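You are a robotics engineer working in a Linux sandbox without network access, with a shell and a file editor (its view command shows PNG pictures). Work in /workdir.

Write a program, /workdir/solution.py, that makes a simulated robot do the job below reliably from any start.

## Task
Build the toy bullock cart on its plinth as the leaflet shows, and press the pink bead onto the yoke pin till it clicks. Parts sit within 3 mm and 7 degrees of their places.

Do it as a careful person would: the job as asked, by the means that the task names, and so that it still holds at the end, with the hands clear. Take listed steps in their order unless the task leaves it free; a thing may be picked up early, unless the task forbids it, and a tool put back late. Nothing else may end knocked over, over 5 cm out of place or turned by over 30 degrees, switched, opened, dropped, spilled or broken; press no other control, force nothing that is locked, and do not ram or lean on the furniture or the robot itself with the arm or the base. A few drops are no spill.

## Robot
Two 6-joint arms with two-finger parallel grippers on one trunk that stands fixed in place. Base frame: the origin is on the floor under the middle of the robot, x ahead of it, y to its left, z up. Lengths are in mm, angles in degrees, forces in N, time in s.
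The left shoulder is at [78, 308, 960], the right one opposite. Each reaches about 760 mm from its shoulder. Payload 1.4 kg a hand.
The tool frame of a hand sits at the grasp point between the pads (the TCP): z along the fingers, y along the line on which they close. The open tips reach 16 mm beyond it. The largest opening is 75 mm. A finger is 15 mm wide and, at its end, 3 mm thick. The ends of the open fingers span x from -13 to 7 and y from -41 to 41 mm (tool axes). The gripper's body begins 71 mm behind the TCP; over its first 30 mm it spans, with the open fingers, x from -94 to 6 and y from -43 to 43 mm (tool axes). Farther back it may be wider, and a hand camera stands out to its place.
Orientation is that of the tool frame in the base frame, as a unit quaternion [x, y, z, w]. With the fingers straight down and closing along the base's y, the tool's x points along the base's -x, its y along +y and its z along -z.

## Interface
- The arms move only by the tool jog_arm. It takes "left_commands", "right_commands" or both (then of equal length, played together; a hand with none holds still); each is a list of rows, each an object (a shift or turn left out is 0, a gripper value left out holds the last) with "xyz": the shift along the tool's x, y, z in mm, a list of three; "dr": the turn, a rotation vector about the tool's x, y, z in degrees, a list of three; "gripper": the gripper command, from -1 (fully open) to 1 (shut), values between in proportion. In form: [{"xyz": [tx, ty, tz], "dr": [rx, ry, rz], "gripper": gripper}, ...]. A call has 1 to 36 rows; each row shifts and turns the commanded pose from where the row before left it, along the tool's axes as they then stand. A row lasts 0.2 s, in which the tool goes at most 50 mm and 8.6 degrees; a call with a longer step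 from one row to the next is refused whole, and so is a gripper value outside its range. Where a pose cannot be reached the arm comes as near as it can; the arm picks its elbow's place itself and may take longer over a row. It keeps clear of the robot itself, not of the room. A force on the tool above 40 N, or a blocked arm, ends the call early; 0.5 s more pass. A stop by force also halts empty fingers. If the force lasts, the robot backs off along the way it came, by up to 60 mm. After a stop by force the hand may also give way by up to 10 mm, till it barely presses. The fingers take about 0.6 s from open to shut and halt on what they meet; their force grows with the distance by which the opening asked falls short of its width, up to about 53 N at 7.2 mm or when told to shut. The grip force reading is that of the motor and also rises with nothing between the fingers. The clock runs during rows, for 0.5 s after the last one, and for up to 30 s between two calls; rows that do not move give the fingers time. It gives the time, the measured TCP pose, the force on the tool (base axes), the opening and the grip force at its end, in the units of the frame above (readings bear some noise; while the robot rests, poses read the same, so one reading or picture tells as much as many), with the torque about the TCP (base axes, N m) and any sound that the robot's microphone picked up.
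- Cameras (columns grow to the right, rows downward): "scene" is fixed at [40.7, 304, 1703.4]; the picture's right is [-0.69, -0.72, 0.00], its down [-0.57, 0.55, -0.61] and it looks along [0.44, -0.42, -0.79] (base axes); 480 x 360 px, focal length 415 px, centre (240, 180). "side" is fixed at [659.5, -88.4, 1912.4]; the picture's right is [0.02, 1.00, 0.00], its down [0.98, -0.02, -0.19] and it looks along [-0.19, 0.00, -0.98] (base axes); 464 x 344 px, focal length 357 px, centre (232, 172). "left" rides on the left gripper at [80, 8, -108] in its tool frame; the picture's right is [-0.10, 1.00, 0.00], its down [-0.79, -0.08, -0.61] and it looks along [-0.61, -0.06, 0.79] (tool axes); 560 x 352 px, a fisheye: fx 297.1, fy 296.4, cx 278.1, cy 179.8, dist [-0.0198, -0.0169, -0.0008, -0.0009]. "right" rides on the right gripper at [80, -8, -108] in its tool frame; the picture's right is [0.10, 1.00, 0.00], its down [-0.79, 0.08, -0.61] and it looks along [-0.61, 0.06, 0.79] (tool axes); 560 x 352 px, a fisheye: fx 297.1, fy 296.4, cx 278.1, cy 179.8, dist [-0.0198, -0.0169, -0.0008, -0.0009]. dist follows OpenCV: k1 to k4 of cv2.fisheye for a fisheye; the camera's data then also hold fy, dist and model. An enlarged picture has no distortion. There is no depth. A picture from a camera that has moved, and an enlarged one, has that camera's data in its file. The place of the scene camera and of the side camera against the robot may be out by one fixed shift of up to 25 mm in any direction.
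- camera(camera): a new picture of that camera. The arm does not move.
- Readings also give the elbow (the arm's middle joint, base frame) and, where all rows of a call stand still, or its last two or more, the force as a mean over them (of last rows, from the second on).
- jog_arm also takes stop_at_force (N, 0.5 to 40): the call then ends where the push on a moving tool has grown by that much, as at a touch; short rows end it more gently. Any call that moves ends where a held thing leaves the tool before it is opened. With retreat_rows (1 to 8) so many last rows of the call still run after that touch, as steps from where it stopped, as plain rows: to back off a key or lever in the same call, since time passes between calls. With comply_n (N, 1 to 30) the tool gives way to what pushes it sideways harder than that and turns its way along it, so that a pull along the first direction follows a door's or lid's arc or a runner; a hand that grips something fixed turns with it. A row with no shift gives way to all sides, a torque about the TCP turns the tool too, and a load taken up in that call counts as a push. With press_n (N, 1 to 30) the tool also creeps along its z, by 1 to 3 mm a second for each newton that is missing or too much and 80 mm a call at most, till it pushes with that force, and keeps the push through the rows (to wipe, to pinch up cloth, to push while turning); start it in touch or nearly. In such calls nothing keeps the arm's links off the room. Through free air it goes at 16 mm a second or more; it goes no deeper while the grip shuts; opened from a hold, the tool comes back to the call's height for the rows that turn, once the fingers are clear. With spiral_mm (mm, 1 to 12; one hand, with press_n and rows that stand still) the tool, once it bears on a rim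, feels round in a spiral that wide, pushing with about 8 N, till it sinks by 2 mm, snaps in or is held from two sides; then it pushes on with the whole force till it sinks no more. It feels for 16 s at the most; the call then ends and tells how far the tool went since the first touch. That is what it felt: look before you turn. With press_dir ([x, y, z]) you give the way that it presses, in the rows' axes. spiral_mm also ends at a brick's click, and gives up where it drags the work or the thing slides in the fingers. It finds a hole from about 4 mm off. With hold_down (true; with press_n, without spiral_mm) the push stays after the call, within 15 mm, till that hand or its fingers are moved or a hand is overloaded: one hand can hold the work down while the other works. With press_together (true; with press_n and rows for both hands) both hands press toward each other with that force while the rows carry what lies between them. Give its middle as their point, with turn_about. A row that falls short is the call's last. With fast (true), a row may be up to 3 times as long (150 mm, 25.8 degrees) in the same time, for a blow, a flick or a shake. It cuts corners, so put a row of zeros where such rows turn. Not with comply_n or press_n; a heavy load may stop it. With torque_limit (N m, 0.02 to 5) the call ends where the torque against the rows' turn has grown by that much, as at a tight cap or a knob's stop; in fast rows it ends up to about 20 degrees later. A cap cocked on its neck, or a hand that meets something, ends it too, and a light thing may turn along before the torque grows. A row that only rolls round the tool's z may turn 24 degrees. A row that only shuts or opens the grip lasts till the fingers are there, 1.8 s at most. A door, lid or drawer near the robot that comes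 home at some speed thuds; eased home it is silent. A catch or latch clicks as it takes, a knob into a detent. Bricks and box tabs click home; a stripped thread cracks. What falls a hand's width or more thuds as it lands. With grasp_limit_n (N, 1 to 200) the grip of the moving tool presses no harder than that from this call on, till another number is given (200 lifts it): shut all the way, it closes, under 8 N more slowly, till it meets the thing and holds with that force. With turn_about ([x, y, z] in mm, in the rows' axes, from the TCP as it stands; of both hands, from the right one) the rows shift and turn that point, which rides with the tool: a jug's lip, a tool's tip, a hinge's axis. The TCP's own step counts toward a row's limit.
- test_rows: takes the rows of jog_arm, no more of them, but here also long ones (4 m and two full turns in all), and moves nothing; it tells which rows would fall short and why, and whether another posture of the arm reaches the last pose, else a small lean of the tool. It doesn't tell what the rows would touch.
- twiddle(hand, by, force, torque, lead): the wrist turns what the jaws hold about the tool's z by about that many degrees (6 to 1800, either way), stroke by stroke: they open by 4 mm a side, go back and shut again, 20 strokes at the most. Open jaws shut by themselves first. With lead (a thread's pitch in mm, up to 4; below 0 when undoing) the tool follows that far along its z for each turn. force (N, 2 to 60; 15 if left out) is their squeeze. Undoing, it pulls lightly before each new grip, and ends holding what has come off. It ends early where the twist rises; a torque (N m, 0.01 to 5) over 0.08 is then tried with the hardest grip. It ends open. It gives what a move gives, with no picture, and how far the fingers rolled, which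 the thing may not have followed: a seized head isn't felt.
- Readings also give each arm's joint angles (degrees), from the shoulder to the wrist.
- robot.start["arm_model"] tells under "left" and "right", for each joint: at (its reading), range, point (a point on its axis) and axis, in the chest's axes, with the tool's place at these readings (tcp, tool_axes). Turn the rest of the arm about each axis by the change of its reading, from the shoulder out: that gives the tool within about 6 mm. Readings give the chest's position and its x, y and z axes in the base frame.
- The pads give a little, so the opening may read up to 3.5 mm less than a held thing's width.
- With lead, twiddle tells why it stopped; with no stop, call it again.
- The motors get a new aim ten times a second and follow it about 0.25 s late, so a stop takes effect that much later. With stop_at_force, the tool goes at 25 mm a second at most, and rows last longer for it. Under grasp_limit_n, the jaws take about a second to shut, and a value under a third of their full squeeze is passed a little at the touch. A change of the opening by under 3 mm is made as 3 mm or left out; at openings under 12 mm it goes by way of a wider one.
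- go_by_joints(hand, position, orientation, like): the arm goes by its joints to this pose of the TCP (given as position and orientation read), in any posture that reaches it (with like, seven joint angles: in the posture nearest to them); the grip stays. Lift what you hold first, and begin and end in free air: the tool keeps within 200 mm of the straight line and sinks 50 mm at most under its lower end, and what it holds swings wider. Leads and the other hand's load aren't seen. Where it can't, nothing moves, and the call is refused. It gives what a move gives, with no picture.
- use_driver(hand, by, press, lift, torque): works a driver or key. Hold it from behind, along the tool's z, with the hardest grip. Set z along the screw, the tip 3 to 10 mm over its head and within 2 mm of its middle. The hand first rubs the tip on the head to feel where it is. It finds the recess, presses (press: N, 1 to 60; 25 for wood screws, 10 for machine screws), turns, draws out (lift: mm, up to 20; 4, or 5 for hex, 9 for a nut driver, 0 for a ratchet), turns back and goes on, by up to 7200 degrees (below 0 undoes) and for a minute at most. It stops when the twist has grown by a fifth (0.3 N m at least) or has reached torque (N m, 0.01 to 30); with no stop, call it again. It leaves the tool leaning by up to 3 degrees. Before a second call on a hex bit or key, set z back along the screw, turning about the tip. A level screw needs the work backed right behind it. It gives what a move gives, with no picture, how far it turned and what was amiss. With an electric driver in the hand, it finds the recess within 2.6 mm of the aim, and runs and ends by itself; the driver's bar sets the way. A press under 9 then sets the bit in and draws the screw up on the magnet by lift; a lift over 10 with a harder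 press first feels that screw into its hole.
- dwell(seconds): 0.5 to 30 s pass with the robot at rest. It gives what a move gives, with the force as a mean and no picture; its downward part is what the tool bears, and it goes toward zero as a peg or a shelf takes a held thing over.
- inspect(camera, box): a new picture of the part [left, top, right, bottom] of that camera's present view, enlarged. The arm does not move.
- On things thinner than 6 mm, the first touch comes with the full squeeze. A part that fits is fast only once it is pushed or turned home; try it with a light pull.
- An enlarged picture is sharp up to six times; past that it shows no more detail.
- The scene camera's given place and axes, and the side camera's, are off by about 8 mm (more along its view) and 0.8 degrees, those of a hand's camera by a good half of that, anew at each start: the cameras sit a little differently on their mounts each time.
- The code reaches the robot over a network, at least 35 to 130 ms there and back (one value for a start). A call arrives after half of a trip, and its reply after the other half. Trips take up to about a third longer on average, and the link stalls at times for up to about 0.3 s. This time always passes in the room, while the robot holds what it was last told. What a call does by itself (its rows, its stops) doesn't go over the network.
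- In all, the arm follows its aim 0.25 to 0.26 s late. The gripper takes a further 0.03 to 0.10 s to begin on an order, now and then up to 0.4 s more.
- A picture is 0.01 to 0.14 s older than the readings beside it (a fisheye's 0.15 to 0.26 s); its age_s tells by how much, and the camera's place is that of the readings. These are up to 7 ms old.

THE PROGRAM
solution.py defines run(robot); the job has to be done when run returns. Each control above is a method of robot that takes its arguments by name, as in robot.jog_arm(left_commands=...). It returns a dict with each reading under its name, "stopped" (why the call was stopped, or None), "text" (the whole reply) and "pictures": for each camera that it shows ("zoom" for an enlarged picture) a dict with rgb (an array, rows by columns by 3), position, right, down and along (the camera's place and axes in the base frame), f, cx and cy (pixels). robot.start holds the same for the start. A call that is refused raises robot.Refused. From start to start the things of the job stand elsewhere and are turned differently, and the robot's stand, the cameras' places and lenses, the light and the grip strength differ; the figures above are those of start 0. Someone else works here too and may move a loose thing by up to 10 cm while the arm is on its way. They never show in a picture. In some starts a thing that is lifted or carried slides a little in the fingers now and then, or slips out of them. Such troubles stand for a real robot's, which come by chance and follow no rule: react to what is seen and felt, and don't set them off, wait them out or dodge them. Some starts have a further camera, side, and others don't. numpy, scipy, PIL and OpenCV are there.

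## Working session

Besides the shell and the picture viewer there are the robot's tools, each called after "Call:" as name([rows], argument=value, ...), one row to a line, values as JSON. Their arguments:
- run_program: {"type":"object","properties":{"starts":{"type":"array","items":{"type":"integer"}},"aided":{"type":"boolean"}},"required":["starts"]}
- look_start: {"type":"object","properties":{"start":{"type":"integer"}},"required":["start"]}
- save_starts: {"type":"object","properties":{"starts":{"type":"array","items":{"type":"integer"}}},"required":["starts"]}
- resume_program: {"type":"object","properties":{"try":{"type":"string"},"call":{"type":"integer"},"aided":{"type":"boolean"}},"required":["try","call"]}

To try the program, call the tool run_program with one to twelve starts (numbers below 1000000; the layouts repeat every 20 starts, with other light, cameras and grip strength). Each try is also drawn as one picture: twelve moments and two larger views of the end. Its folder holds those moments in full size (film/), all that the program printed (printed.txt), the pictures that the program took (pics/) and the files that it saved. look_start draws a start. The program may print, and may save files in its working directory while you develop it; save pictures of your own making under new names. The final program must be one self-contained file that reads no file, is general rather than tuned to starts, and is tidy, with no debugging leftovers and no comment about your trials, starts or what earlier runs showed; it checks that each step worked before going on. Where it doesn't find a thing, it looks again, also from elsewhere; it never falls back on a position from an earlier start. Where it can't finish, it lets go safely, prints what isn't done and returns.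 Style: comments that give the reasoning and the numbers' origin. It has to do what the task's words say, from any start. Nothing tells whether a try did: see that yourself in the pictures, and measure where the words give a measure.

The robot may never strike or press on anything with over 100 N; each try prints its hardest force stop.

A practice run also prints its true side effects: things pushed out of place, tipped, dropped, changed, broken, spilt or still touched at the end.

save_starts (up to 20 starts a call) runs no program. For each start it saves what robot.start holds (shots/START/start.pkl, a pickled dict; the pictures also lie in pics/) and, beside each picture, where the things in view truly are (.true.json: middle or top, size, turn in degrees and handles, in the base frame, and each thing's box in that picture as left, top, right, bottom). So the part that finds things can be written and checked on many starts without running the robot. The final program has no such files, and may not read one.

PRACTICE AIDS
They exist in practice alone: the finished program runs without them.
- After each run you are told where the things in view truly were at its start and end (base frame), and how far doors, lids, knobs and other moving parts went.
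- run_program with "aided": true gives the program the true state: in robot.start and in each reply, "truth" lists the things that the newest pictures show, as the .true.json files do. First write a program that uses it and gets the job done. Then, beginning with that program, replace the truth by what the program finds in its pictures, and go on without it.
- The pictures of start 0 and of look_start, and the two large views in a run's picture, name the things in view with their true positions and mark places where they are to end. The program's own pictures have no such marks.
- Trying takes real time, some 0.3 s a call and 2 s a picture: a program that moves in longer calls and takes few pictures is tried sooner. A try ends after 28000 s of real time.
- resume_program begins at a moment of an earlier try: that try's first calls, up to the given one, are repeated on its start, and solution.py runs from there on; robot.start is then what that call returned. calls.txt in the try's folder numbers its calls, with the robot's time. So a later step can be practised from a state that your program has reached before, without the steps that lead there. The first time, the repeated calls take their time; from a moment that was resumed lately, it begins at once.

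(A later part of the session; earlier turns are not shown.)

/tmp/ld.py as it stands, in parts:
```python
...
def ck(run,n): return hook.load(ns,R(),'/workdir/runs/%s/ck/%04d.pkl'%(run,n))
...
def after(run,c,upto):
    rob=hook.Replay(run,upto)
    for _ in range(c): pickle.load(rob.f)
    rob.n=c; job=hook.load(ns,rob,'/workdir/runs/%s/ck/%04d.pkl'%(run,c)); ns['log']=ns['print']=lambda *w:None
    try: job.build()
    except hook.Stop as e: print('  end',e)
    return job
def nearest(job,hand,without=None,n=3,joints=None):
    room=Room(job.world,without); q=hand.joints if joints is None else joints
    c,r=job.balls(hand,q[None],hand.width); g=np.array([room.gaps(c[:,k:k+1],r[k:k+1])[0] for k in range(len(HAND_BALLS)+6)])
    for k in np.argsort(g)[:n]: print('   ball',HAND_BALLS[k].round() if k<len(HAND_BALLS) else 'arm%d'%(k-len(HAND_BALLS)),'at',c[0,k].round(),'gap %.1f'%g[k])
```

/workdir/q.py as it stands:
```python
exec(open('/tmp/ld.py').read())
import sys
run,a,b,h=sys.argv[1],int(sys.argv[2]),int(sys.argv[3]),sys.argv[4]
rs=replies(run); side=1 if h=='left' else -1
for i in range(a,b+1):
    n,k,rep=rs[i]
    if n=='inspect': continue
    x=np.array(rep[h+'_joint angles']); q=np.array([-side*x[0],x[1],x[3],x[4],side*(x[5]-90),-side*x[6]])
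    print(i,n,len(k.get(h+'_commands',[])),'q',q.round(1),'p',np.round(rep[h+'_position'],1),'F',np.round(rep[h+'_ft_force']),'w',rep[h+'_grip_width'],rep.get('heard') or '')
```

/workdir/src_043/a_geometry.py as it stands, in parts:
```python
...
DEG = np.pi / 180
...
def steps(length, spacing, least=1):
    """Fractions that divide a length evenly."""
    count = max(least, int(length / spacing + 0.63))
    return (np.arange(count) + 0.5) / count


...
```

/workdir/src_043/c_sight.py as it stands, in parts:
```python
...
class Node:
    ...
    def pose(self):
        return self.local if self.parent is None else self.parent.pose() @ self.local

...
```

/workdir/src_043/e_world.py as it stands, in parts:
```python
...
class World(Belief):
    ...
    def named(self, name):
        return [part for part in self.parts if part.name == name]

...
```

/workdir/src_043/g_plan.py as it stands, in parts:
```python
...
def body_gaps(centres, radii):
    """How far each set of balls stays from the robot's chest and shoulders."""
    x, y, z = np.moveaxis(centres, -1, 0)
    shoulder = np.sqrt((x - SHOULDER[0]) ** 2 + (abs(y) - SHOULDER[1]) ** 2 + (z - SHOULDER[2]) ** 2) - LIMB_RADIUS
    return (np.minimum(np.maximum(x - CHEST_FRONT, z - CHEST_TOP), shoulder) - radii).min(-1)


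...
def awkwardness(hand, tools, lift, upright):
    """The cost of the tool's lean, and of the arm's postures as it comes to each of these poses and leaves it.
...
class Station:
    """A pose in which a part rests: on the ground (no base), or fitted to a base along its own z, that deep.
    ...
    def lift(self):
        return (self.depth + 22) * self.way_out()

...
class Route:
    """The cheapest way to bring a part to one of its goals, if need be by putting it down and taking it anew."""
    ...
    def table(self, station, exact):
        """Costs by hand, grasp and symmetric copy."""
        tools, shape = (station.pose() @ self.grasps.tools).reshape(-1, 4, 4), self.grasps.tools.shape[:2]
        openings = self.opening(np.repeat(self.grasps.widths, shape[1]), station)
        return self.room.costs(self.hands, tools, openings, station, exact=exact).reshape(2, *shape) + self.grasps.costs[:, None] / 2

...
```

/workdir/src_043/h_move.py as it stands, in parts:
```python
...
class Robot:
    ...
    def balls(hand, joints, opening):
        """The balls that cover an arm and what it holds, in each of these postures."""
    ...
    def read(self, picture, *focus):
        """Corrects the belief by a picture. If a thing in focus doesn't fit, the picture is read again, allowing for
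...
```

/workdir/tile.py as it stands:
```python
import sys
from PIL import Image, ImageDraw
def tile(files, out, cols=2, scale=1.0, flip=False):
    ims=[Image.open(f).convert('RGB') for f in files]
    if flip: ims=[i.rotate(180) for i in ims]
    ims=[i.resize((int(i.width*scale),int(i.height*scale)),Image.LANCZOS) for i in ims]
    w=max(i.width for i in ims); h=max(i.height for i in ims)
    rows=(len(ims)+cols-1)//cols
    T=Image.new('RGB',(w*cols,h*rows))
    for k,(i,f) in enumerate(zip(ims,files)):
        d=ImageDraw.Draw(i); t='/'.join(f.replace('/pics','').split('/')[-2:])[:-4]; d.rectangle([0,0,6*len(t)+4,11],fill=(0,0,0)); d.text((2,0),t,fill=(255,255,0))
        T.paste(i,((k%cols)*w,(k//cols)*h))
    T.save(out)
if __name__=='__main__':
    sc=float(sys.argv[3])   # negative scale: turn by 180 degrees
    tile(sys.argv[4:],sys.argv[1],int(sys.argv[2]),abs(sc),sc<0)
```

```bash
cd /workdir; python tile.py v/t.png 3 0.8 runs/043_start69/o/0464.jpg runs/043_start69/o/0466.jpg runs/043_start69/o/0477.jpg runs/043_start69/o/0490.jpg runs/043_start69/o/0517.jpg runs/043_start69/o/0554.jpg; cat src/e_world.py; cat /tmp/ld.py
```

```text
# ---------------------------------------------------------------- the things of the job

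class Kind:
    """A shape with the ways in which it comes to rest, each as its own direction that then points up (it may be put
    down in the first few, the steady ones), its number of equal positions about z, and where it can be pinched.
    The makeshift pinches are good only for bringing it to a better place. A wheel fits in any position,
    but is alike to the fingers only from spoke to spoke."""

    ROUND = 24

    def __init__(self, shape, rests, steady=1, folds=1, pinches=(), yaws=np.arange(0, 360, 15), flips=(0,), makeshifts=(),
                 spokes=ROUND):
        self.shape, self.pinches, self.makeshifts, self.grasps, self.round = shape, pinches, makeshifts, {}, folds == self.ROUND
        self.copies = np.vstack([turn(Z, np.arange(folds) * 2 * np.pi / folds) @ turn(X, flip * DEG) for flip in flips])
        self.alike = np.arange(len(self.copies)) % (self.ROUND // spokes) == 0
        rests = [inverse(along(up)) if abs(unit(up)[2]) < 1 else turn(X, np.arccos(up[2])) for up in rests]
        turns = [turn(Z, DEG * yaws[:1 if self.round and abs(rest[2, 2]) > 0.999 else None]) @ rest for rest in rests]
        self.turns, self.steady_turns = np.vstack(turns), np.vstack([some[::2] for some in turns[:steady]])


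def lying(degrees):
    """The upward direction of a turned part that lies with its top end raised by that angle."""
    return np.cos(degrees * DEG), 0, np.sin(degrees * DEG)


def pinches_round(axis, point, across, cost=0.0):
    """Pinches (point, line of closing, cost) all round a turned stretch."""
    return [(point, turn(axis, angle * DEG)[:3, :3] @ across, cost) for angle in range(0, 180, 15)]


BY_EDGES = 5     # the cost of such a pinch


def bar_pinches(places, height):
    """A bar is best held by two faces; if the arm can't reach so, two opposite edges will do."""
    return [((x, 0, height / 2), (0, np.cos(angle * DEG), np.sin(angle * DEG)), cost + BY_EDGES * (angle % 90 > 0)) for x, cost in places
            for angle in (0, 90, 12, -12, 22, -22, 32, -32)]


def make_kinds():
    askew, bar, endless, neck = np.arange(-18, 19, 6), [Z, Y, -Y], Kind.ROUND, unit((24.7, 0, 5.1))

    def turned(shape, rests, steady, *heights):
        """A part that lies close by a tray's side can only be taken aslant or, if it is short, by its ends."""
        aslant = [((0, 0, heights[0][0]), (0, np.cos(angle * DEG), side * np.sin(angle * DEG)), BY_EDGES)
                  for side in (1, -1) for angle in (22, 45, 68)]
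        by_ends = [(shape.middle * Z, way, BY_EDGES) for way in (Z, -Z) if shape.reach < 20]
        return Kind(shape, rests, steady, endless, [((0, 0, z), Y, cost) for z, cost in heights], makeshifts=aslant + by_ends)

    # Of a bullock that lies far off, the arm may reach only the upper edge of the base, and that only aslant.
    by_base = [((-2, 5.5 * side, 3.3), (0, side * np.sin(angle * DEG), np.cos(angle * DEG)), BY_EDGES + angle / 5)
               for side in (1, -1) for angle in (25, 38, 48, 56)]
    return {
        'leaflet': Kind(leaflet_shape(), [Z], yaws=askew),
        'left tray': Kind(left_tray_shape(), [Z], yaws=askew),
        'right tray': Kind(right_tray_shape(), [Z], yaws=askew),
        'plinth': Kind(plinth_shape(), [Z], 1, 1, pinches_round(Z, (BED_X + PEG_X, 0, 61), Y), np.arange(0, 360, 10)),
        'bullock': Kind(bullock_shape(), [Z, Y, -Y, (-0.79, 0, 0.62)], 3, 1,
                        [pinch for x in (-24, -12, -3, 8) for pinch in pinches_round(X, (x, 0, BACK), Y, -min(x + 12, 0) / 8)]
                        + pinches_round(neck, (37, 0, 52.9), Y, 4)[::2] + [((x, y, 3.3), Z, 4) for x in (-2, 30) for y in (-6, 6)]
                        + [((x, y, 17), X if y else Y, 4) for x in (19.9, -24) for y in (-7, 0, 7)], makeshifts=by_base),
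        'bed': Kind(bed_shape(), [(-0.09, 0, 1), Z, -Z], 1, 1, [((x, 0, DECK / 2), Y, 0) for x in (-20, 20)]
                    + [pinch for y in (-46, 46) for pinch in pinches_round(Y, (0, y, AXLE_Z), X, 3)]),
        # A wheel is held by the faces of its rim; one that lies flat, by a spoke.
        'wheel': Kind(wheel_shape(), [lying(80), lying(-80), X], 2, endless,
                      [(carry(turn(Z, angle * DEG), 37 * X), Z, 0) for angle in (0, 15, 30)]
                      + [(radius * X, Y, 4) for radius in (19, 22, 25)], flips=(0, 180), spokes=8),
        'linchpin': turned(linchpin_shape(), [lying(0), Z, -Z, lying(22)], 1, (9, 0)),
        'driver': turned(driver_shape(), [lying(0), Z, -Z], 1, (57.5, 0.3), (31, 0), (9, 0.5)),
        'churn': turned(churn_shape(), [lying(-8), Z, -Z, lying(28)], 1, (42.5, 0), (14.5, 0.3)),
        'red stake': turned(stake_shape('red'), [lying(0), Z], 1, (34, 0), (22, 0.2)),
        'yellow stake': turned(stake_shape('yellow'), [lying(0), Z], 1, (34, 0), (22, 0.2)),
        'rail': Kind(rail_shape(), bar, 3, 2, bar_pinches([(0, 0), (10, 0.3), (30, 1)], 8)),
        # Near the yoke's ends the fingers would wedge between a bullock's hump and horns.
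        'yoke': Kind(yoke_shape(), bar, 3, 2, bar_pinches([(0, 0), (7, 0), (14, 0)], 6.7), makeshifts=bar_pinches([(42, 1)], 6.7)),
        'bead': turned(bead_shape(), [lying(0), Z, lying(78), -Z, lying(-38)], 3, (9.5, 0)),
    }


class Thing(Node):
    def __init__(self, world, name):
        self.kind = world.kinds[name]
        super().__init__(world, name, self.kind.shape)
        self.homes = []         # (tray, pose on it): where such a part is kept
        self.seats = []         # (base, pose on it): where it belongs
        self.checked = True     # false while its pose is only a guess from afar
        self.support = 0.0      # the share of its edges that showed when it was last found
        self.merit = 0.0        # how well colours and edges matched then: about 1 for a plain match, under 0.4 for a chance one
        self.large = self.shape.reach > 140         # plinth, trays and leaflet, which can only stand flat on the table
        self.good = world.GOOD - 0.08 * (name in ('bullock', 'plinth', 'bed'))      # many of their edges are faint
        self.grips = []         # (hand, grasp): how it has been taken so far
        self.stuck = False      # whether it has failed to come out of its tray
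        self.must_click = name == 'bead'        # till the click has been heard

    def jolt(self, size):
        """Allows for a push: what lies loose slides and turns; what is held or fitted may tilt, too."""
        if self.parent is None:
            level = 0.03 if self.large else 0.4
            self.loosen(size * np.array([level, level, 1]) * 150 / (60 + self.shape.reach), size * np.array([2.5, 2.5, level]))
        else:
            self.loosen(2.5 * size, 1.2 * size)


class World(Belief):
    """All things on the table, and how they are found in pictures."""

    def __init__(self):
        super().__init__()
        self.kinds, self.hands = make_kinds(), []
        self.table = Node(self, 'table')
        self.leaflet, self.left_tray, self.right_tray, self.plinth = (
            Thing(self, name) for name in ('leaflet', 'left tray', 'right tray', 'plinth'))

        left, right, across = self.left_tray, self.right_tray, turn(Z, -90 * DEG)
        self.parts = []
        for name, tray, pose in (
                [('bed', left, shift(BED_AT) @ across)]
                + [('wheel', left, shift(place) @ along(X)) for place in WHEELS_AT]
                + [('red stake' if 0 < k < 5 else 'yellow stake', right, shift(place)) for k, place in enumerate(STAKES_AT)]
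                + [('rail', right, shift(place) @ across) for place in RAILS_AT] + [('yoke', right, shift(YOKE_AT) @ across)]):
            self.parts.append(Thing(self, name))
            self.parts[-1].homes = [(tray, pose)]
            self.parts[-1].put(tray, pose, 1.5, np.array([1.2, 1.2, 0.4]))
        self.bed, self.racked = self.parts[0], list(self.parts)
        self.plinth_place, self.plinth_stops = np.eye(4), []        # where it is to stand, and where it may on the way
        for name, tray, holes in (('bullock', None, []), ('bullock', None, []), ('driver', right, RIGHT_HOLES),
                                  ('churn', right, RIGHT_HOLES), ('bead', None, []), ('linchpin', left, LEFT_HOLES),
                                  ('linchpin', left, LEFT_HOLES)):
            self.parts.append(Thing(self, name))
            self.parts[-1].homes = [(tray, shift(*hole, 0)) for hole in holes]

    def named(self, name):
        return [part for part in self.parts if part.name == name]

    def doubt_all(self):
        """A failure may come from a wrong belief, so the next pictures get more weight against all that could mislead."""
        for hand in self.hands:
            self.spread[hand.slots, hand.slots] += np.diag(np.r_[hand.LASTING / 2, hand.WANDERING / 2] ** 2)
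        for thing in self.leaflet, self.left_tray, self.right_tray, self.plinth:
            thing.jolt(1.5)

    def hide(self, thing):
        self.scenery = [other for other in self.scenery if not other.rides_on(thing)]

    def lose(self, thing):
        """A thing that isn't where it was believed to be has no place till it is found again."""
        self.hide(thing)
        thing.hand_over(None)
        thing.checked = False

    def ground(self, points, without=()):
        """The height of what lies under the points: table, tray, plinth or bed."""
        height = np.full(points.shape[:-1], float(TABLE_TOP))
        for slab, half, top in ((self.left_tray, TRAY_HALF, 0), (self.right_tray, TRAY_HALF, 0), (self.plinth, PLINTH_HALF, SLAB),
                                (self.bed, DECK_HALF, DECK)):
            if slab in self.scenery and slab not in without and (slab is not self.bed or slab.parent is not None):
                height[np.all(abs(carry(inverse(slab.pose()), points)[..., :2]) < half, -1)] = slab.pose()[2, 3] + top
        return height

    def settle(self, shape, poses):
        """The poses, raised or lowered till the shape just touches the ground."""
        points = carry(poses, shape.extremes)
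        ground = TABLE_TOP if shape.reach > 140 else self.ground(points)
        return shift((ground - points[..., 2]).max(-1)[..., None] * Z) @ poses

    def overhang(self, thing):
        """How far a loose thing's middle lies beyond all that it could rest on. From one side, a turned part looks
        much the same whether it leans toward the camera or away; only a pose that it can keep is likely."""
        points = carry(thing.pose(), thing.shape.points)
        heights = np.maximum(points[:, 2] - self.ground(points), 0)
        feet = points[heights < heights.min() + 1.5 + 0.15 * thing.shape.reach] - thing.middle()
        return max(0, -(feet[:, :2] @ unit(SPREAD_OUT[::9, :2]).T).max(0).min()) * (thing.parent is None)

    def on_table(self, points, margins):
        """Whether the points lie over the table, at least that far from its near edge and from its sides."""
        low, high = self.table.shape.points.min(0)[:2] + margins, self.table.shape.points.max(0)[:2] - margins
        points = carry(inverse(self.table.pose()), points)[..., :2]
        return np.all((points > low) & (points < high), -1)

    def see_table(self, pictures):
        """Takes the rectangle round all large blue patches before the robot for the table; its near edge sets the direction."""
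        points = []
        for picture in pictures:
            hue = opponent(picture.reduced(2).rgb)[..., 1:]
            blue = cv2.morphologyEx(np.uint8(np.all((hue < (-0.05, -0.07)) & (hue > -0.5), -1)), cv2.MORPH_OPEN, np.ones((5, 5)))
            _, labels, sizes, _ = cv2.connectedComponentsWithStats(blue)
            for label in np.flatnonzero(sizes[1:, 4] > 0.02 * blue.size):
                patch = picture.level_points(2 * np.argwhere(labels == label + 1)[:, ::-1] + 0.5, TABLE_TOP)
                if np.mean(np.all(abs(patch[:, :2] - (600, 0)) < (250, 500), 1)) > 0.1:
                    points.append(patch)
        points = np.vstack(points)
        points = points[(abs(points[:, 0] - 550) < 350) & (abs(points[:, 1]) < 900)]
        poses = shift(0, -50, TABLE_TOP) @ turn(Z, np.arange(-10, 10, 0.5) * DEG)
        points = carry(inverse(poses), points[ConvexHull(points[:, :2]).vertices])
        best = np.argmax(points[..., 0].min(1))
        (near, right, _), left = points[best].min(0), points[best, :, 1].max()
        self.table.shape = Shape([box('table', (near, near + 900), (right, left), (-1, 0))], 50, 100)
        self.place(self.table, None, poses[best], 0, 0)

    def place(self, thing, parent, local, degrees, mm):
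        """Enters a thing as found there, with the parts that are racked on it or fitted to it."""
        thing.put(parent, local, degrees, mm)
        self.hide(thing)
        self.scenery += [thing] + [part for part in self.parts if part is not thing and part.rides_on(thing)]

    def try_out(self, thing, odds, parent, local):
        """Enters a thing at a guessed pose and fits it to the picture. Returns the share of its edges found."""
        picture = odds.picture
        if parent is not None:
            self.place(thing, parent, local, 2, np.array([0.5, 0.5, 0.3]))
        elif thing.large:
            self.place(thing, None, local, np.array([0.1, 0.1, 8]), np.array([40, 40, 0.1]))
        else:
            # Near the edge of a tray it may well lean on that edge.
            uneven = np.ptp(self.ground(thing.shape.reach * SPREAD_OUT + carry(local, thing.shape.middle))) > 0
            self.place(thing, None, local, np.array([14, 14, 20] if uneven else [4, 4, 20]), np.array([25, 25, 5 if uneven else 1.2]))
        group = [other for other in self.scenery if other.rides_on(thing)]
        pixels = thing.shape.reach * picture.focal / picture.project(thing.middle())[1]
        moved = np.zeros(len(self.spread))
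        for size in [size for size in (4, 2) if pixels > 25 * size]:
            moved = self.fit(picture.reduced(size), group, self.spread, moved, [(4, 3, 2.5, 2), (2.5, 2, 1.5)], 150)[0]
        _, self.spread, edges = self.fit(picture, group, self.spread, moved, [(3, 2.5, 2), (2, 1.5, 1.2)], 250)
        return sum(e.support * e.worth.sum() for e in edges) / (sum(e.worth.sum() for e in edges) + 2)

    def find(self, thing, all_odds, allowed, believed=()):
        """Seeks a thing in these pictures, at the allowed points, and enters it if it is there."""
        shape, guesses = thing.shape, []

        def rest(poses):
            """A turned part that stands upright on a tray has its peg in a hole or over the edge."""
            poses = self.settle(shape, poses)
            if thing.kind.round:
                ground = self.ground(poses[..., :3, 3])
                poses[..., 2, 3] = np.where((poses[..., 2, 2] > 0.999) & (ground > TABLE_TOP), ground, poses[..., 2, 3])
            return poses

        for odds in all_odds:
            for seed in odds.seeds(shape, allowed, 2 if thing.large else 5):
                guesses += [(score, odds, None, pose) for score, pose in odds.best_poses(shape, thing.kind.turns, seed, rest, 3)]
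            for base, local in [*thing.homes, *thing.seats, *believed]:
                pose = local if base is None else base.pose() @ local
                if (base is None or base in self.scenery) and allowed(carry(pose, shape.middle)):
                    guesses.append((1.2 * odds.score(shape, pose[None], 1)[0], odds, base, local))
        before, best, area = self.remember(), (0, None), np.median([shape.face(way)[2] for way in (50, 100, 150)])
        for score, odds, parent, local in sorted(guesses, key=lambda guess: -guess[0])[:5 if thing.large else 15]:
            if 0.55 * score / area > best[0]:      # else it could hardly win
                thing.support = support = self.try_out(thing, odds, parent, local)
                thing.merit = merit = odds.score(shape, thing.pose()[None], 0.5)[0] / area * support ** 3
                DEBUG.append((thing.name, score, support, 100 * merit, thing.middle()))
                if support > self.FAIR + 0.05 and merit > 0.12 and self.on_table(thing.middle(), (-5, 20)):
                    # Of two poses that fit alike, the one in a rack or seat is the likelier.
                    merit *= max(0.4, 1 - self.overhang(thing) / 8) if parent is None else 1.3
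                    if merit > best[0]:
                        best = merit, self.remember()
                self.restore(before)
        if best[0] > 0:
            self.restore(best[1])
            for odds in all_odds:
                odds.add([other for other in self.scenery if other.rides_on(thing)])
        return best[0] > 0


DEBUG = []
import sys,os; sys.path.insert(0,'/workdir')
import dev,hook,pickle,numpy as np,time,cv2
ns=dev.load(); globals().update(ns)
np.set_printoptions(suppress=True,linewidth=200,precision=2,legacy='1.25')
class R:
    class Refused(Exception): pass
def ck(run,n): return hook.load(ns,R(),'/workdir/runs/%s/ck/%04d.pkl'%(run,n))
def replies(run):
    f=open('/workdir/runs/%s/replies.pkl'%run,'rb'); out=[]
    try:
        while True: out.append(pickle.load(f))
    except Exception: return out
def after(run,c,upto):
    rob=hook.Replay(run,upto)
    for _ in range(c): pickle.load(rob.f)
    rob.n=c; job=hook.load(ns,rob,'/workdir/runs/%s/ck/%04d.pkl'%(run,c)); ns['log']=ns['print']=lambda *w:None
    try: job.build()
    except hook.Stop as e: print('  end',e)
    return job
def nearest(job,hand,without=None,n=3,joints=None):
    room=Room(job.world,without); q=hand.joints if joints is None else joints
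    c,r=job.balls(hand,q[None],hand.width); g=np.array([room.gaps(c[:,k:k+1],r[k:k+1])[0] for k in range(len(HAND_BALLS)+6)])
    for k in np.argsort(g)[:n]: print('   ball',HAND_BALLS[k].round() if k<len(HAND_BALLS) else 'arm%d'%(k-len(HAND_BALLS)),'at',c[0,k].round(),'gap %.1f'%g[k])
```

View /workdir/v/t.png

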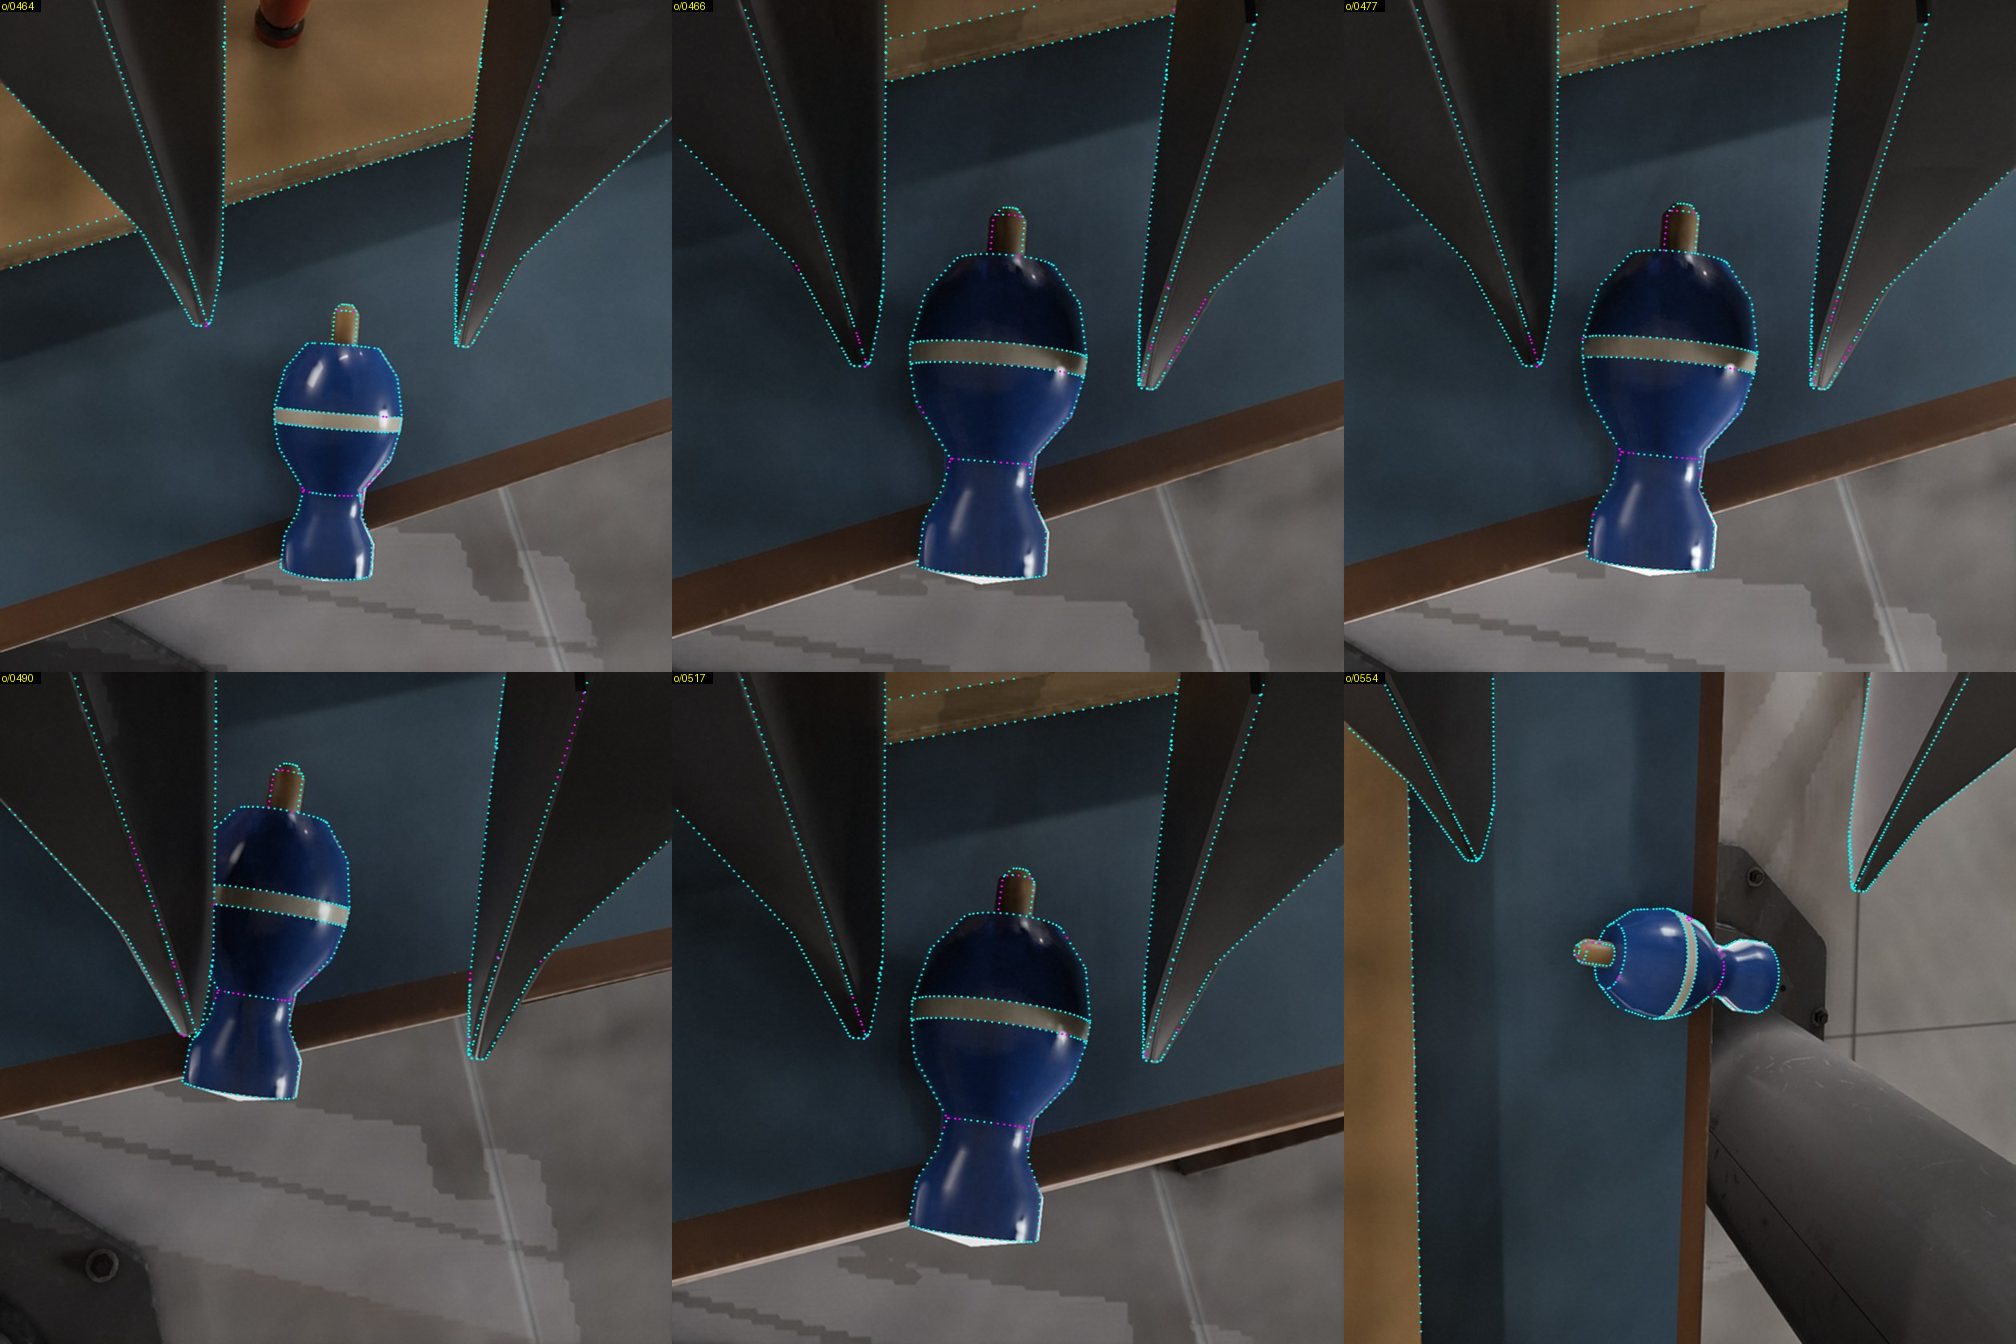

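```bash
cd /workdir; cat > /tmp/a.py <<'E'
exec(open('/tmp/ld.py').read())
run='043_start69'
for upto in (466,477,490):
    job=after(run,462,upto)
    h=job.hands[1]; p=job.world.named('churn')[0]
    print(upto,'tool',h.pose()[:3,3].round(1),'z',h.pose()[:3,2].round(2),'x',h.pose()[:3,0].round(2),'q',(h.joints/DEG).round(1),'aim',((h.aim-h.joints)/DEG).round(1),'churn',p.pose()[:3,3].round(1),p.pose()[:3,2].round(2),'err',h.errors[3:6]+h.errors[9:],((h.errors[:3]+h.errors[6:9])/DEG).round(1))
    nearest(job,h,p,5)
    c,r=job.balls(h,h.joints[None],h.width); print('  body gap',body_gaps(c,r))
for t in job.world.parts: print(t.name,t.pose()[:3,3].round())
print(job.world.right_tray.pose()[:3,3], job.world.table.pose()@np.r_[job.world.table.shape.points.min(0),1])
E
python /tmp/a.py; python q.py 043_start69 463 492 right
```

```text
  end 
466 tool [ 261.3 -246.6  769. ] z [-0.35 -0.11 -0.93] x [-0.87  0.42  0.27] q [  9.4  33.2 122.6  43.7  -1.1  34.7] aim [0.  1.1 0.  0.  0.  0. ] churn [ 267.9 -252.   753.3] [-0.93  0.33 -0.13] err [ 2.39 -1.67  1.84] [-1.8  1.4  1.7]
   ball [-58.  11. -56.  15.   1.] at [ 342. -236.  798.] gap 0.7
   ball [-57.  13. -83.  19.   0.] at [ 344. -249.  828.] gap 3.0
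   ball [-84.  39. -83.  19.   0.] at [ 377. -237.  814.] gap 5.2
   ball [-30.  39. -83.  19.   0.] at [ 330. -215.  829.] gap 6.4
   ball [-57.  39. -83.  19.   0.] at [ 353. -226.  821.] gap 6.5
  body gap [24.75]
  end 
477 tool [ 260.9 -246.1  770.1] z [-0.36 -0.1  -0.93] x [-0.87  0.4   0.3 ] q [  9.3  33.9 121.9  44.7  -0.5  33.6] aim [ 0.   1.3  0.  -0.7  0.   0. ] churn [ 268.  -251.8  753.3] [-0.93  0.33 -0.13] err [ 3.44 -1.6   2.34] [-1.8  1.4  1.6]
   ball [-58.  11. -56.  15.   1.] at [ 342. -235.  797.] gap 1.7
   ball [-57.  13. -83.  19.   0.] at [ 345. -249.  827.] gap 2.6
   ball [-84.  39. -83.  19.   0.] at [ 377. -236.  813.] gap 5.3
   ball [-57.  39. -83.  19.   0.] at [ 354. -225.  821.] gap 5.8
   ball [-40.  11. -56.  15.   1.] at [ 326. -228.  803.] gap 5.9
  body gap [26.75]
  end 
490 tool [ 241.2 -248.7  780.7] z [-0.48 -0.11 -0.87] x [-0.83  0.38  0.41] q [  9.3  36.7 120.   51.8   0.2  31.5] aim [0. 0. 0. 0. 0. 0.] churn [ 267.6 -251.7  753.2] [-0.93  0.33 -0.13] err [ 5.2  -1.36  3.5 ] [-1.6  1.   1.6]
   ball [-84.  13. -83.  19.   0.] at [ 355. -260.  814.] gap -7.0
   ball [-57.  39. -83.  19.   0.] at [ 340. -226.  818.] gap 1.6
   ball [-57.  13. -83.  19.   0.] at [ 332. -249.  826.] gap 4.6
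   ball [-84.  39. -83.  19.   0.] at [ 362. -236.  807.] gap 6.6
   ball [-58.  11. -56.  15.   1.] at [ 325. -236.  797.] gap 8.0
  body gap [24.34]
bed [433.  -7. 806.]
wheel [409. -42. 798.]
wheel [456.  27. 798.]
yellow stake [ 338. -158.  756.]
red stake [ 341. -207.  755.]
red stake [ 345. -257.  755.]
red stake [ 387. -154.  756.]
red stake [ 391. -204.  755.]
yellow stake [ 395. -254.  756.]
rail [ 445. -192.  764.]
rail [ 490. -188.  764.]
yoke [ 535. -185.  764.]
bullock [300.  37. 750.]
bullock [343.  99. 750.]
driver [415.   6. 815.]
churn [ 268. -252.  753.]
bead [293. 287. 746.]
linchpin [467.  42. 803.]
linchpin [399. -56. 803.]
[ 450.09 -255.07  755.65] [ 233.7  -511.18  739.      1.  ]
463 jog_arm 12 q [  9.2  29.  116.1  55.1   0.3  33.8] p [ 273.5 -239.6  811.8] F [-0.  0.  0.] w 40.7 
465 jog_arm 9 q [  9.4  33.2 122.6  43.7  -1.1  34.7] p [ 258.6 -245.3  767. ] F [2. 0. 6.] w 40.3 
467 jog_arm 4 q [  9.1  33.2 122.5  43.8  -0.5  34.6] p [ 259.1 -244.5  767.6] F [-1. -1.  2.] w 40.5 
468 jog_arm 4 q [  9.2  33.3 122.4  43.8  -0.3  34.7] p [ 259.2 -243.3  767.5] F [-0. -0.  6.] w 40.3 
469 jog_arm 3 q [  9.3  32.3 122.4  43.1  -0.2  34.7] p [ 265.6 -241.6  769.6] F [ 3.  0. -1.] w 40.7 
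470 jog_arm 3 q [  9.3  31.6 122.3  42.8  -0.2  34.7] p [ 269.3 -240.7  771.4] F [-0. -0. -3.] w 40.7 
471 jog_arm 4 q [  9.3  31.7 122.4  42.3  -0.4  34.6] p [ 270.3 -241.5  769.9] F [2. 1. 0.] w 40.7 
472 jog_arm 4 q [  9.4  31.7 123.6  41.9  -0.5  34. ] p [ 263.  -242.7  768.1] F [-1.  0.  1.] w 40.7 
473 jog_arm 3 q [  9.4  31.8 123.6  41.8  -0.5  33.7] p [ 263.2 -243.   767.9] F [-1.  0.  1.] w 40.7 
474 jog_arm 3 q [  9.4  31.8 123.6  42.2  -0.5  33.6] p [ 261.8 -243.5  768.4] F [-1.  0.  1.] w 40.7 
475 jog_arm 5 q [  9.2  33.1 122.9  43.1  -0.5  33.6] p [ 258.7 -244.4  766.5] F [-2. -1. 10.] w 40.3 
476 jog_arm 5 q [  9.3  33.9 121.9  44.7  -0.5  33.6] p [ 257.2 -244.3  767.8] F [-1. -0. 13.] w 40.3 
478 jog_arm 4 q [  9.2  33.9 121.7  45.   -0.3  33.6] p [ 257.8 -244.1  768.7] F [-3. -1.  8.] w 40.3 
479 jog_arm 4 q [  9.3  34.2 121.2  45.7  -0.2  33.6] p [ 257.7 -243.5  769.4] F [-0. -1.  9.] w 40.3 
480 jog_arm 1 q [  9.4  34.1 121.2  45.9  -0.2  33.6] p [ 257.3 -243.3  770.1] F [-1.  0.  5.] w 40.3 
481 jog_arm 3 q [  9.3  33.5 121.1  46.   -0.2  33.6] p [ 259.4 -243.2  772.5] F [ 2.  2. -2.] w 40.7 
482 jog_arm 2 q [  9.3  32.3 121.1  46.   -0.2  33.6] p [ 263.3 -242.5  776.6] F [ 2.  1. -1.] w 40.7 
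483 jog_arm 4 q [  9.1  32.4 122.   44.5  -0.2  33.6] p [ 262.4 -243.4  772.3] F [-2.  0.  1.] w 40.7 
484 jog_arm 4 q [  9.1  32.4 122.1  43.6   0.1  33.6] p [ 265.2 -241.8  770.6] F [-0. -0.  1.] w 40.7 
485 jog_arm 4 q [  9.3  32.5 122.8  43.    0.2  33.2] p [ 261.5 -241.9  768.6] F [-1.  0.  2.] w 40.7 
486 jog_arm 4 q [  9.3  32.5 122.8  43.    0.2  31.5] p [ 261.  -243.5  768.9] F [-1.  1.  3.] w 40.7 
487 jog_arm 5 q [  9.3  33.7 122.2  44.    0.2  31.5] p [ 257.8 -243.8  767.5] F [-1. -0. 11.] w 40.3 
488 jog_arm 5 q [  9.3  34.5 121.3  46.    0.2  31.5] p [ 254.  -244.3  769.6] F [-1. -2. 15.] w 40.3 
489 jog_arm 7 q [  9.3  36.7 120.   51.8   0.2  31.5] p [ 236.3 -247.2  777. ] F [-1. -1. 18.] w 40.1 
491 jog_arm 3 q [  9.4  37.1 119.7  52.8   0.1  31.5] p [ 233.5 -247.5  778.8] F [-0.  0.  2.] w 49.1 
492 jog_arm 7 q [  9.5  34.8 112.   63.2   0.2  31.5] p [ 255.5 -243.5  815.7] F [ 1. -0. -2.] w 49.1 
```

```bash
cd /workdir; awk -F'[][ ]' '$2>=831 && $2<=912' runs/043_start69/log.txt | grep -v "trim\| led " | cut -c1-240
```

```text
[831 1554/2327]     look left j0 bed 0.71 rail 0.83
[831 1554/2327]    miss [[0.23, -0.22, 0.83], [0.23, -0.1, 0.68]] was [[0.0, -0.2, 0.4], [0.0, -0.0, 0.6]] [-0.4 -0.1 -0.1] sd [0.32 0.32 0.45]
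[831 1554/2327] CHECKPOINT 831 16
[831 1554/2329]    tightness [0.3]
[831 1554/2329] pick yoke right cost 4.3 direct w 11.4 at [ 534. -174.  781.] z [-0.01 -0.1  -0.99] grasp [-8.  0. 17.] q [11. 58. 63. 60. -2. 98.]
[831 1554/2329]    opening 12.000000000000004 [ 0.13 -0.19 -0.24 -0.36]
[833 1560/2337]     look right j0 yoke 0.82
[835 1563/2341]     look right j0 yoke 0.82
[839 1567/2347]     look right j0 yoke 0.77
[839 1567/2347]   grasp error [ 1.4 -0.2  0.1] [0.6 1.1 1.3]
[840 1569/2349]   width 11.0
[841 1571/2352] fit yoke at [296.  88. 815.] z [ 0.06  0.11 -0.99] q [58. 43. 74. 52.  1.  2.]
[841 1571/2352]    rooms [20. 20. 20. 20.] [0.  0.  0.1 0.2]
[844 1581/2373]     look right j0 bed 0.68 yoke 0.75
[844 1581/2373]    miss [[3.09, 6.96, 34.37], [3.11, 6.54, 35.31]] was [[1.3, 1.5, 36.1], [1.3, 1.5, 36.4]] [3.1 1.4 0.6] sd [0.57 0.31 0.86]
[845 1586/2381]    views 3 [(16.5, [0.28, -0.28, -0.92]), (22.4, [0.39, -0.0, -0.92]), (27.5, [0.38, -0.1, -0.92])] took [ 0.28 -0.28 -0.92]
[846 1586/2383]     look left j0 bed 0.63 yoke 0.84
[846 1586/2383]    miss [[2.98, 6.72, 33.47], [2.99, 6.35, 34.31]] was [[3.3, 6.9, 33.7], [3.3, 6.5, 34.5]] [3.  1.2 0.5] sd [0.28 0.41 0.67]
[850 1590/2392]     look right j0 bed 0.65 yoke 0.74
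[850 1590/2392]    miss [[-3.43, 2.5, 27.78], [-3.42, 2.53, 28.54]] was [[-3.3, 0.2, 28.1], [-3.3, 0.2, 28.5]] [ 0.7  1.1 -0. ] sd [0.34 0.22 0.58]
[851 1590/2394]     look left j0 bed 0.61 yoke 0.70
[851 1590/2394]    miss [[-3.29, 2.45, 28.0], [-3.29, 2.49, 28.75]] was [[-3.4, 2.5, 27.8], [-3.4, 2.5, 28.5]] [ 0.3  1.1 -0.1] sd [0.21 0.24 0.47]
[858 1599/2409]     look right j0 bed 0.66 yoke 0.78
[858 1599/2409]    miss [[-0.7, -0.32, 21.75], [-0.7, -0.32, 21.83]] was [[-1.4, 0.3, 22.0], [-1.4, 0.4, 21.8]] [-0.5  0.1 -0. ] sd [0.27 0.18 0.47]
[859 1599/2411]     look left j0 bed 0.59 yoke 0.76
[859 1599/2411]    miss [[-0.42, -0.37, 21.95], [-0.42, -0.4, 21.98]] was [[-0.7, -0.3, 21.7], [-0.7, -0.3, 21.8]] [-0.6  0.   0. ] sd [0.18 0.22 0.43]
[869 1613/2436]    stabbed [[-0.55, -0.53, 15.44], [-0.55, -0.5, 15.29]] lag [0.  2.7 0.  0.  0.  0. ]
[870 1619/2455]    wiggled [[-1.24, -1.23, 16.19], [-1.24, -1.0, 16.16]]
[872 1621/2460]     look right j0 bed 0.67 yoke 0.77
[872 1621/2460]    miss [[-2.29, 2.42, 24.09], [-2.27, 2.48, 25.47]] was [[-5.1, -1.1, 27.6], [-5.0, -0.9, 28.6]] [-0.   2.  -0.1] sd [0.88 0.47 1.1 ]
[873 1621/2463]     look left j0 bed 0.60 yoke 0.78
[873 1621/2463]    miss [[-3.1, 2.18, 23.4], [-3.08, 2.47, 24.71]] was [[-2.3, 2.4, 24.1], [-2.3, 2.5, 25.5]] [-0.7  1.9 -0.4] sd [0.28 0.28 0.61]
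[874 1623/2466]    views 2 [(18.4, [0.28, -0.28, -0.92]), (27.8, [0.37, -0.1, -0.92])] took [ 0.28 -0.28 -0.92]
[875 1623/2467]     look left j0 bed 0.61 yoke 0.77
[875 1623/2467]    miss [[-2.95, 2.31, 23.07], [-2.93, 2.63, 24.4]] was [[-3.0, 2.2, 23.0], [-3.0, 2.5, 24.3]] [-1.4  1.9 -0.4] sd [0.26 0.31 0.67]
[878 1626/2474]     look right j0 bed 0.68 yoke 0.75
[878 1626/2474]    miss [[-2.89, 0.57, 29.48], [-2.88, 0.51, 30.25]] was [[-2.5, -0.1, 28.2], [-2.5, -0.1, 28.6]] [0.1 1.1 0.1] sd [0.35 0.22 0.57]
[879 1626/2476]     look left j0 bed 0.65 yoke 0.70
[879 1626/2476]    miss [[-2.69, 0.56, 29.69], [-2.69, 0.5, 30.44]] was [[-2.9, 0.6, 29.5], [-2.9, 0.5, 30.2]] [-0.1  1.1  0.1] sd [0.28 0.27 0.52]
[886 1635/2492]     look right j0 bed 0.71 yoke 0.77
[886 1635/2492]    miss [[0.01, -0.96, 18.97], [0.02, -1.0, 19.65]] was [[-0.6, -0.4, 19.2], [-0.6, -0.4, 19.6]] [-0.5  1.   0.1] sd [0.27 0.19 0.49]
[887 1635/2494]     look left j0 bed 0.57 yoke 0.72
[887 1635/2494]    miss [[-0.13, -0.93, 18.93], [-0.12, -0.98, 19.6]] was [[0.0, -1.0, 19.0], [0.0, -1.0, 19.6]] [-0.7  1.   0.1] sd [0.22 0.25 0.48]
[891 1641/2505]    stabbed [[0.02, -1.1, 14.44], [0.02, -1.24, 14.8]] lag [-0.1  1.7  0.   0.   0.   0. ]
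[892 1647/2529]    wiggled [[-1.27, -2.4, 7.33], [-1.27, -2.21, 7.49]]
[893 1647/2531]     look right j0 tray 0.41 bed 0.69 yoke 0.81
[893 1647/2531]    miss [[-0.25, -0.66, 8.43], [-0.25, -0.75, 8.33]] was [[-1.7, -2.0, 9.0], [-1.7, -1.8, 8.8]] [-0.6 -0.2  0.1] sd [0.8  0.34 1.02]
[894 1647/2533]     look left j0 bed 0.75 yoke 0.74
[894 1647/2533]    miss [[0.05, -0.84, 8.76], [0.05, -1.05, 8.47]] was [[-0.2, -0.7, 8.4], [-0.2, -0.7, 8.3]] [-1.2 -0.4  0.3] sd [0.28 0.33 0.64]
[895 1650/2538]    slid [[-1.06, -0.95, -0.12], [-1.06, -1.04, -0.24]] lag [ 0.3  1.1  1.5 -1.4 -1.1  0.7]
[896 1650/2540]     look right j0 bed 0.71 yoke 0.80
[896 1650/2540]    miss [[0.44, 0.23, 0.17], [0.45, 0.14, 0.71]] was [[-0.6, -0.7, 0.4], [-0.6, -0.8, 0.6]] [-0.8  0.8  0.1] sd [0.82 0.3  1.01]
[897 1650/2544]     look left j0 yoke 0.80
[897 1650/2544]    miss [[0.36, 0.53, 0.45], [0.36, 0.33, 0.77]] was [[0.4, 0.2, 0.2], [0.4, 0.1, 0.7]] [-1.2  0.5  0.3] sd [0.74 0.37 0.95]
[900 1654/2552]     look right j0 bed 0.70 yoke 0.84
[900 1654/2552]    miss [[0.09, 0.09, 0.23], [0.09, -0.08, 0.34]] was [[-0.0, 0.1, 0.4], [0.0, -0.1, 0.4]] [-0.4  0.2  0.2] sd [0.46 1.18 2.26]
[901 1654/2554]     look left j0 bed 0.56 yoke 0.83
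[901 1654/2554]    miss [[-0.03, -0.13, -0.02], [-0.03, -0.12, 0.0]] was [[0.1, 0.1, 0.2], [0.1, -0.1, 0.3]] [-0.5  0.  -0. ] sd [0.34 0.85 1.83]
[901 1654/2554] CHECKPOINT 901 17
[901 1654/2611] TROUBLE there is no way to take the bead to its place
[903 1686/2642]     look right j0 bed 0.83 wheel 0.73 wheel 0.78 stake 0.74 stake 0.78 stake 0.66 stake 0.74 stake 0.71 stake 0.67 rail 0.81 rail 0.83 yoke 0.81 plint 0.74 bullo 0.78 bullo 0.69 drive 0.77 linch 0.83
[905 1691/2649]     look left j0 plint 0.77 linch 0.71
[905 1691/2649] CHECKPOINT 905 17
[907 1695/2654]     look left j0 
[907 1695/2655]     find bead True (array([288., 299., 749.]), array([-0.31,  0.92,  0.25])) ['817 0.74 104', '739 0.71 95']
[907 1695/2711] TROUBLE there is no way to take the bead to its place
[909 1726/2745]     look right j0 bed 0.83 wheel 0.74 wheel 0.77 stake 0.74 stake 0.77 stake 0.67 stake 0.74 stake 0.65 stake 0.66 rail 0.80 rail 0.83 yoke 0.82 plint 0.74 bullo 0.79 bullo 0.70 drive 0.77 linch 0.83
[911 1730/2753]     look left j0 plint 0.74 linch 0.72
[911 1730/2753] CHECKPOINT 911 17
```

```bash
cd /workdir; ls; ls runs | tr '\n' ' '
```

```text
__pycache__
an1.py
an2.py
an3.py
build.py
cal.pkl
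dev.py
dry.py
dryall.sh
ed.py
fake.py
final.py
fit.py
head.txt
hook.py
kin0.py
layouts.pkl
old_dry
pics
plan.json
plan8.json
q.py
raw.py
rect.py
retrack.py
rp.py
runs
sess.py
shots
solution.py
src
src_023
src_025
src_027
src_028
src_031
src_032
src_033
src_034
src_034b
src_035
src_039
src_042
src_043
st.py
start0
t_plan.py
t_survey.py
tile.py
v
wh.py
x1.py
x2.py
x3.py
x4.py
x5.py
x6.py
x7.py
x8.py
x9.py
002_start0 003_start0 004_start0 005_start0 005_start27 006_start0 007_start0 007_start1 008_start6 009_start0 010_start0 010_start1 010_start2 010_start3 010_start4 010_start5 010_start6 010_start7 010_start8 010_start9 011_start10 011_start11 011_start12 011_start13 011_start14 011_start15 011_start16 011_start17 011_start18 011_start19 012_start4 012_start9 013_start0 013_start2 014_start0 014_start4 015_start0 015_start4 016_start0 017_start0 017_start3 018_start1 018_start2 019_start1 019_start2 020_start4 020_start5 021_start1 021_start2 022_start1 022_start3 023_start1 023_start3 024_start0 025_start2 025_start5 026_start13 026_start4 027_start4 027_start9 028_start29 028_start33 029_start0 029_start1 030_start1 031_start20 031_start53 032_start46 032_start59 033_start44 033_start48 034_start61 034_start70 035_start63 035_start81 036_start81 037_start81 038_start81 039_start81 040_start81 041_start81 042_start65 042_start67 043_start69 043_start72 fake_start0 fake_start1 fake_start13 fake_start20 fake_start3 fake_start4 fake_start6 fake_start7 fake_start9 
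```

```bash
cd /workdir; cat > /tmp/a.py <<'E'
exec(open('/tmp/ld.py').read())
run='043_start69'
job=ck(run,905); w=job.world
job=after(run,905,907) if 0 else job
p=w.named('bead')[0]
print(p.pose().round(2), w.left_tray.pose()[:3,3], w.plinth.pose()[:3,3])
st=job.steps[-1][1]
print(st[0].pose()[:3,3])
for spare,mk in ((14,False),(8,False),(9,True)):
    t=time.time()
    r=Route(w,job.hands,p,None if mk else st,spare,mk)
    rest=Station(None,p.pose(),0)
    tab=r.table(rest,True)
    print(spare,mk,'pick finite',np.isfinite(tab).sum((1,2)),tab.min((1,2)),'goal',np.isfinite(r.tables[0]).sum(1),r.tables[0].min(1),time.time()-t)
    if not mk:
        tools=(st[0].pose()@r.grasps.tools).reshape(-1,4,4)
        for h in job.hands:
            a=awkwardness(h,tools,st[0].lift(),1); print(h.name,np.isfinite(a).sum(),a.min())
E
python /tmp/a.py; python tile.py v/t.png 2 1 runs/043_start69/o/0907.jpg runs/043_start69/o/0903.jpg
```

```text
[[  0.04   0.93  -0.35 293.04]
 [ -0.14   0.35   0.92 286.94]
 [  0.99   0.01   0.14 746.32]
 [  0.     0.     0.     1.  ]] [438.48 369.39 755.67] [370.08  33.96 740.3 ]
[294.62  88.37 821.79]
14 False pick finite [0 0] [inf inf] goal [40 32] [0.77 1.29] 0.5220038890838623
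left 563 0.015877017608128333
right 470 0.038636603675912526
8 False pick finite [0 0] [inf inf] goal [40 32] [0.77 1.29] 0.5143687725067139
left 563 0.015877017608128333
right 470 0.038636603675912526
9 True pick finite [0 0] [inf inf] goal [122   0] [4.17  inf] 8.897786617279053
```

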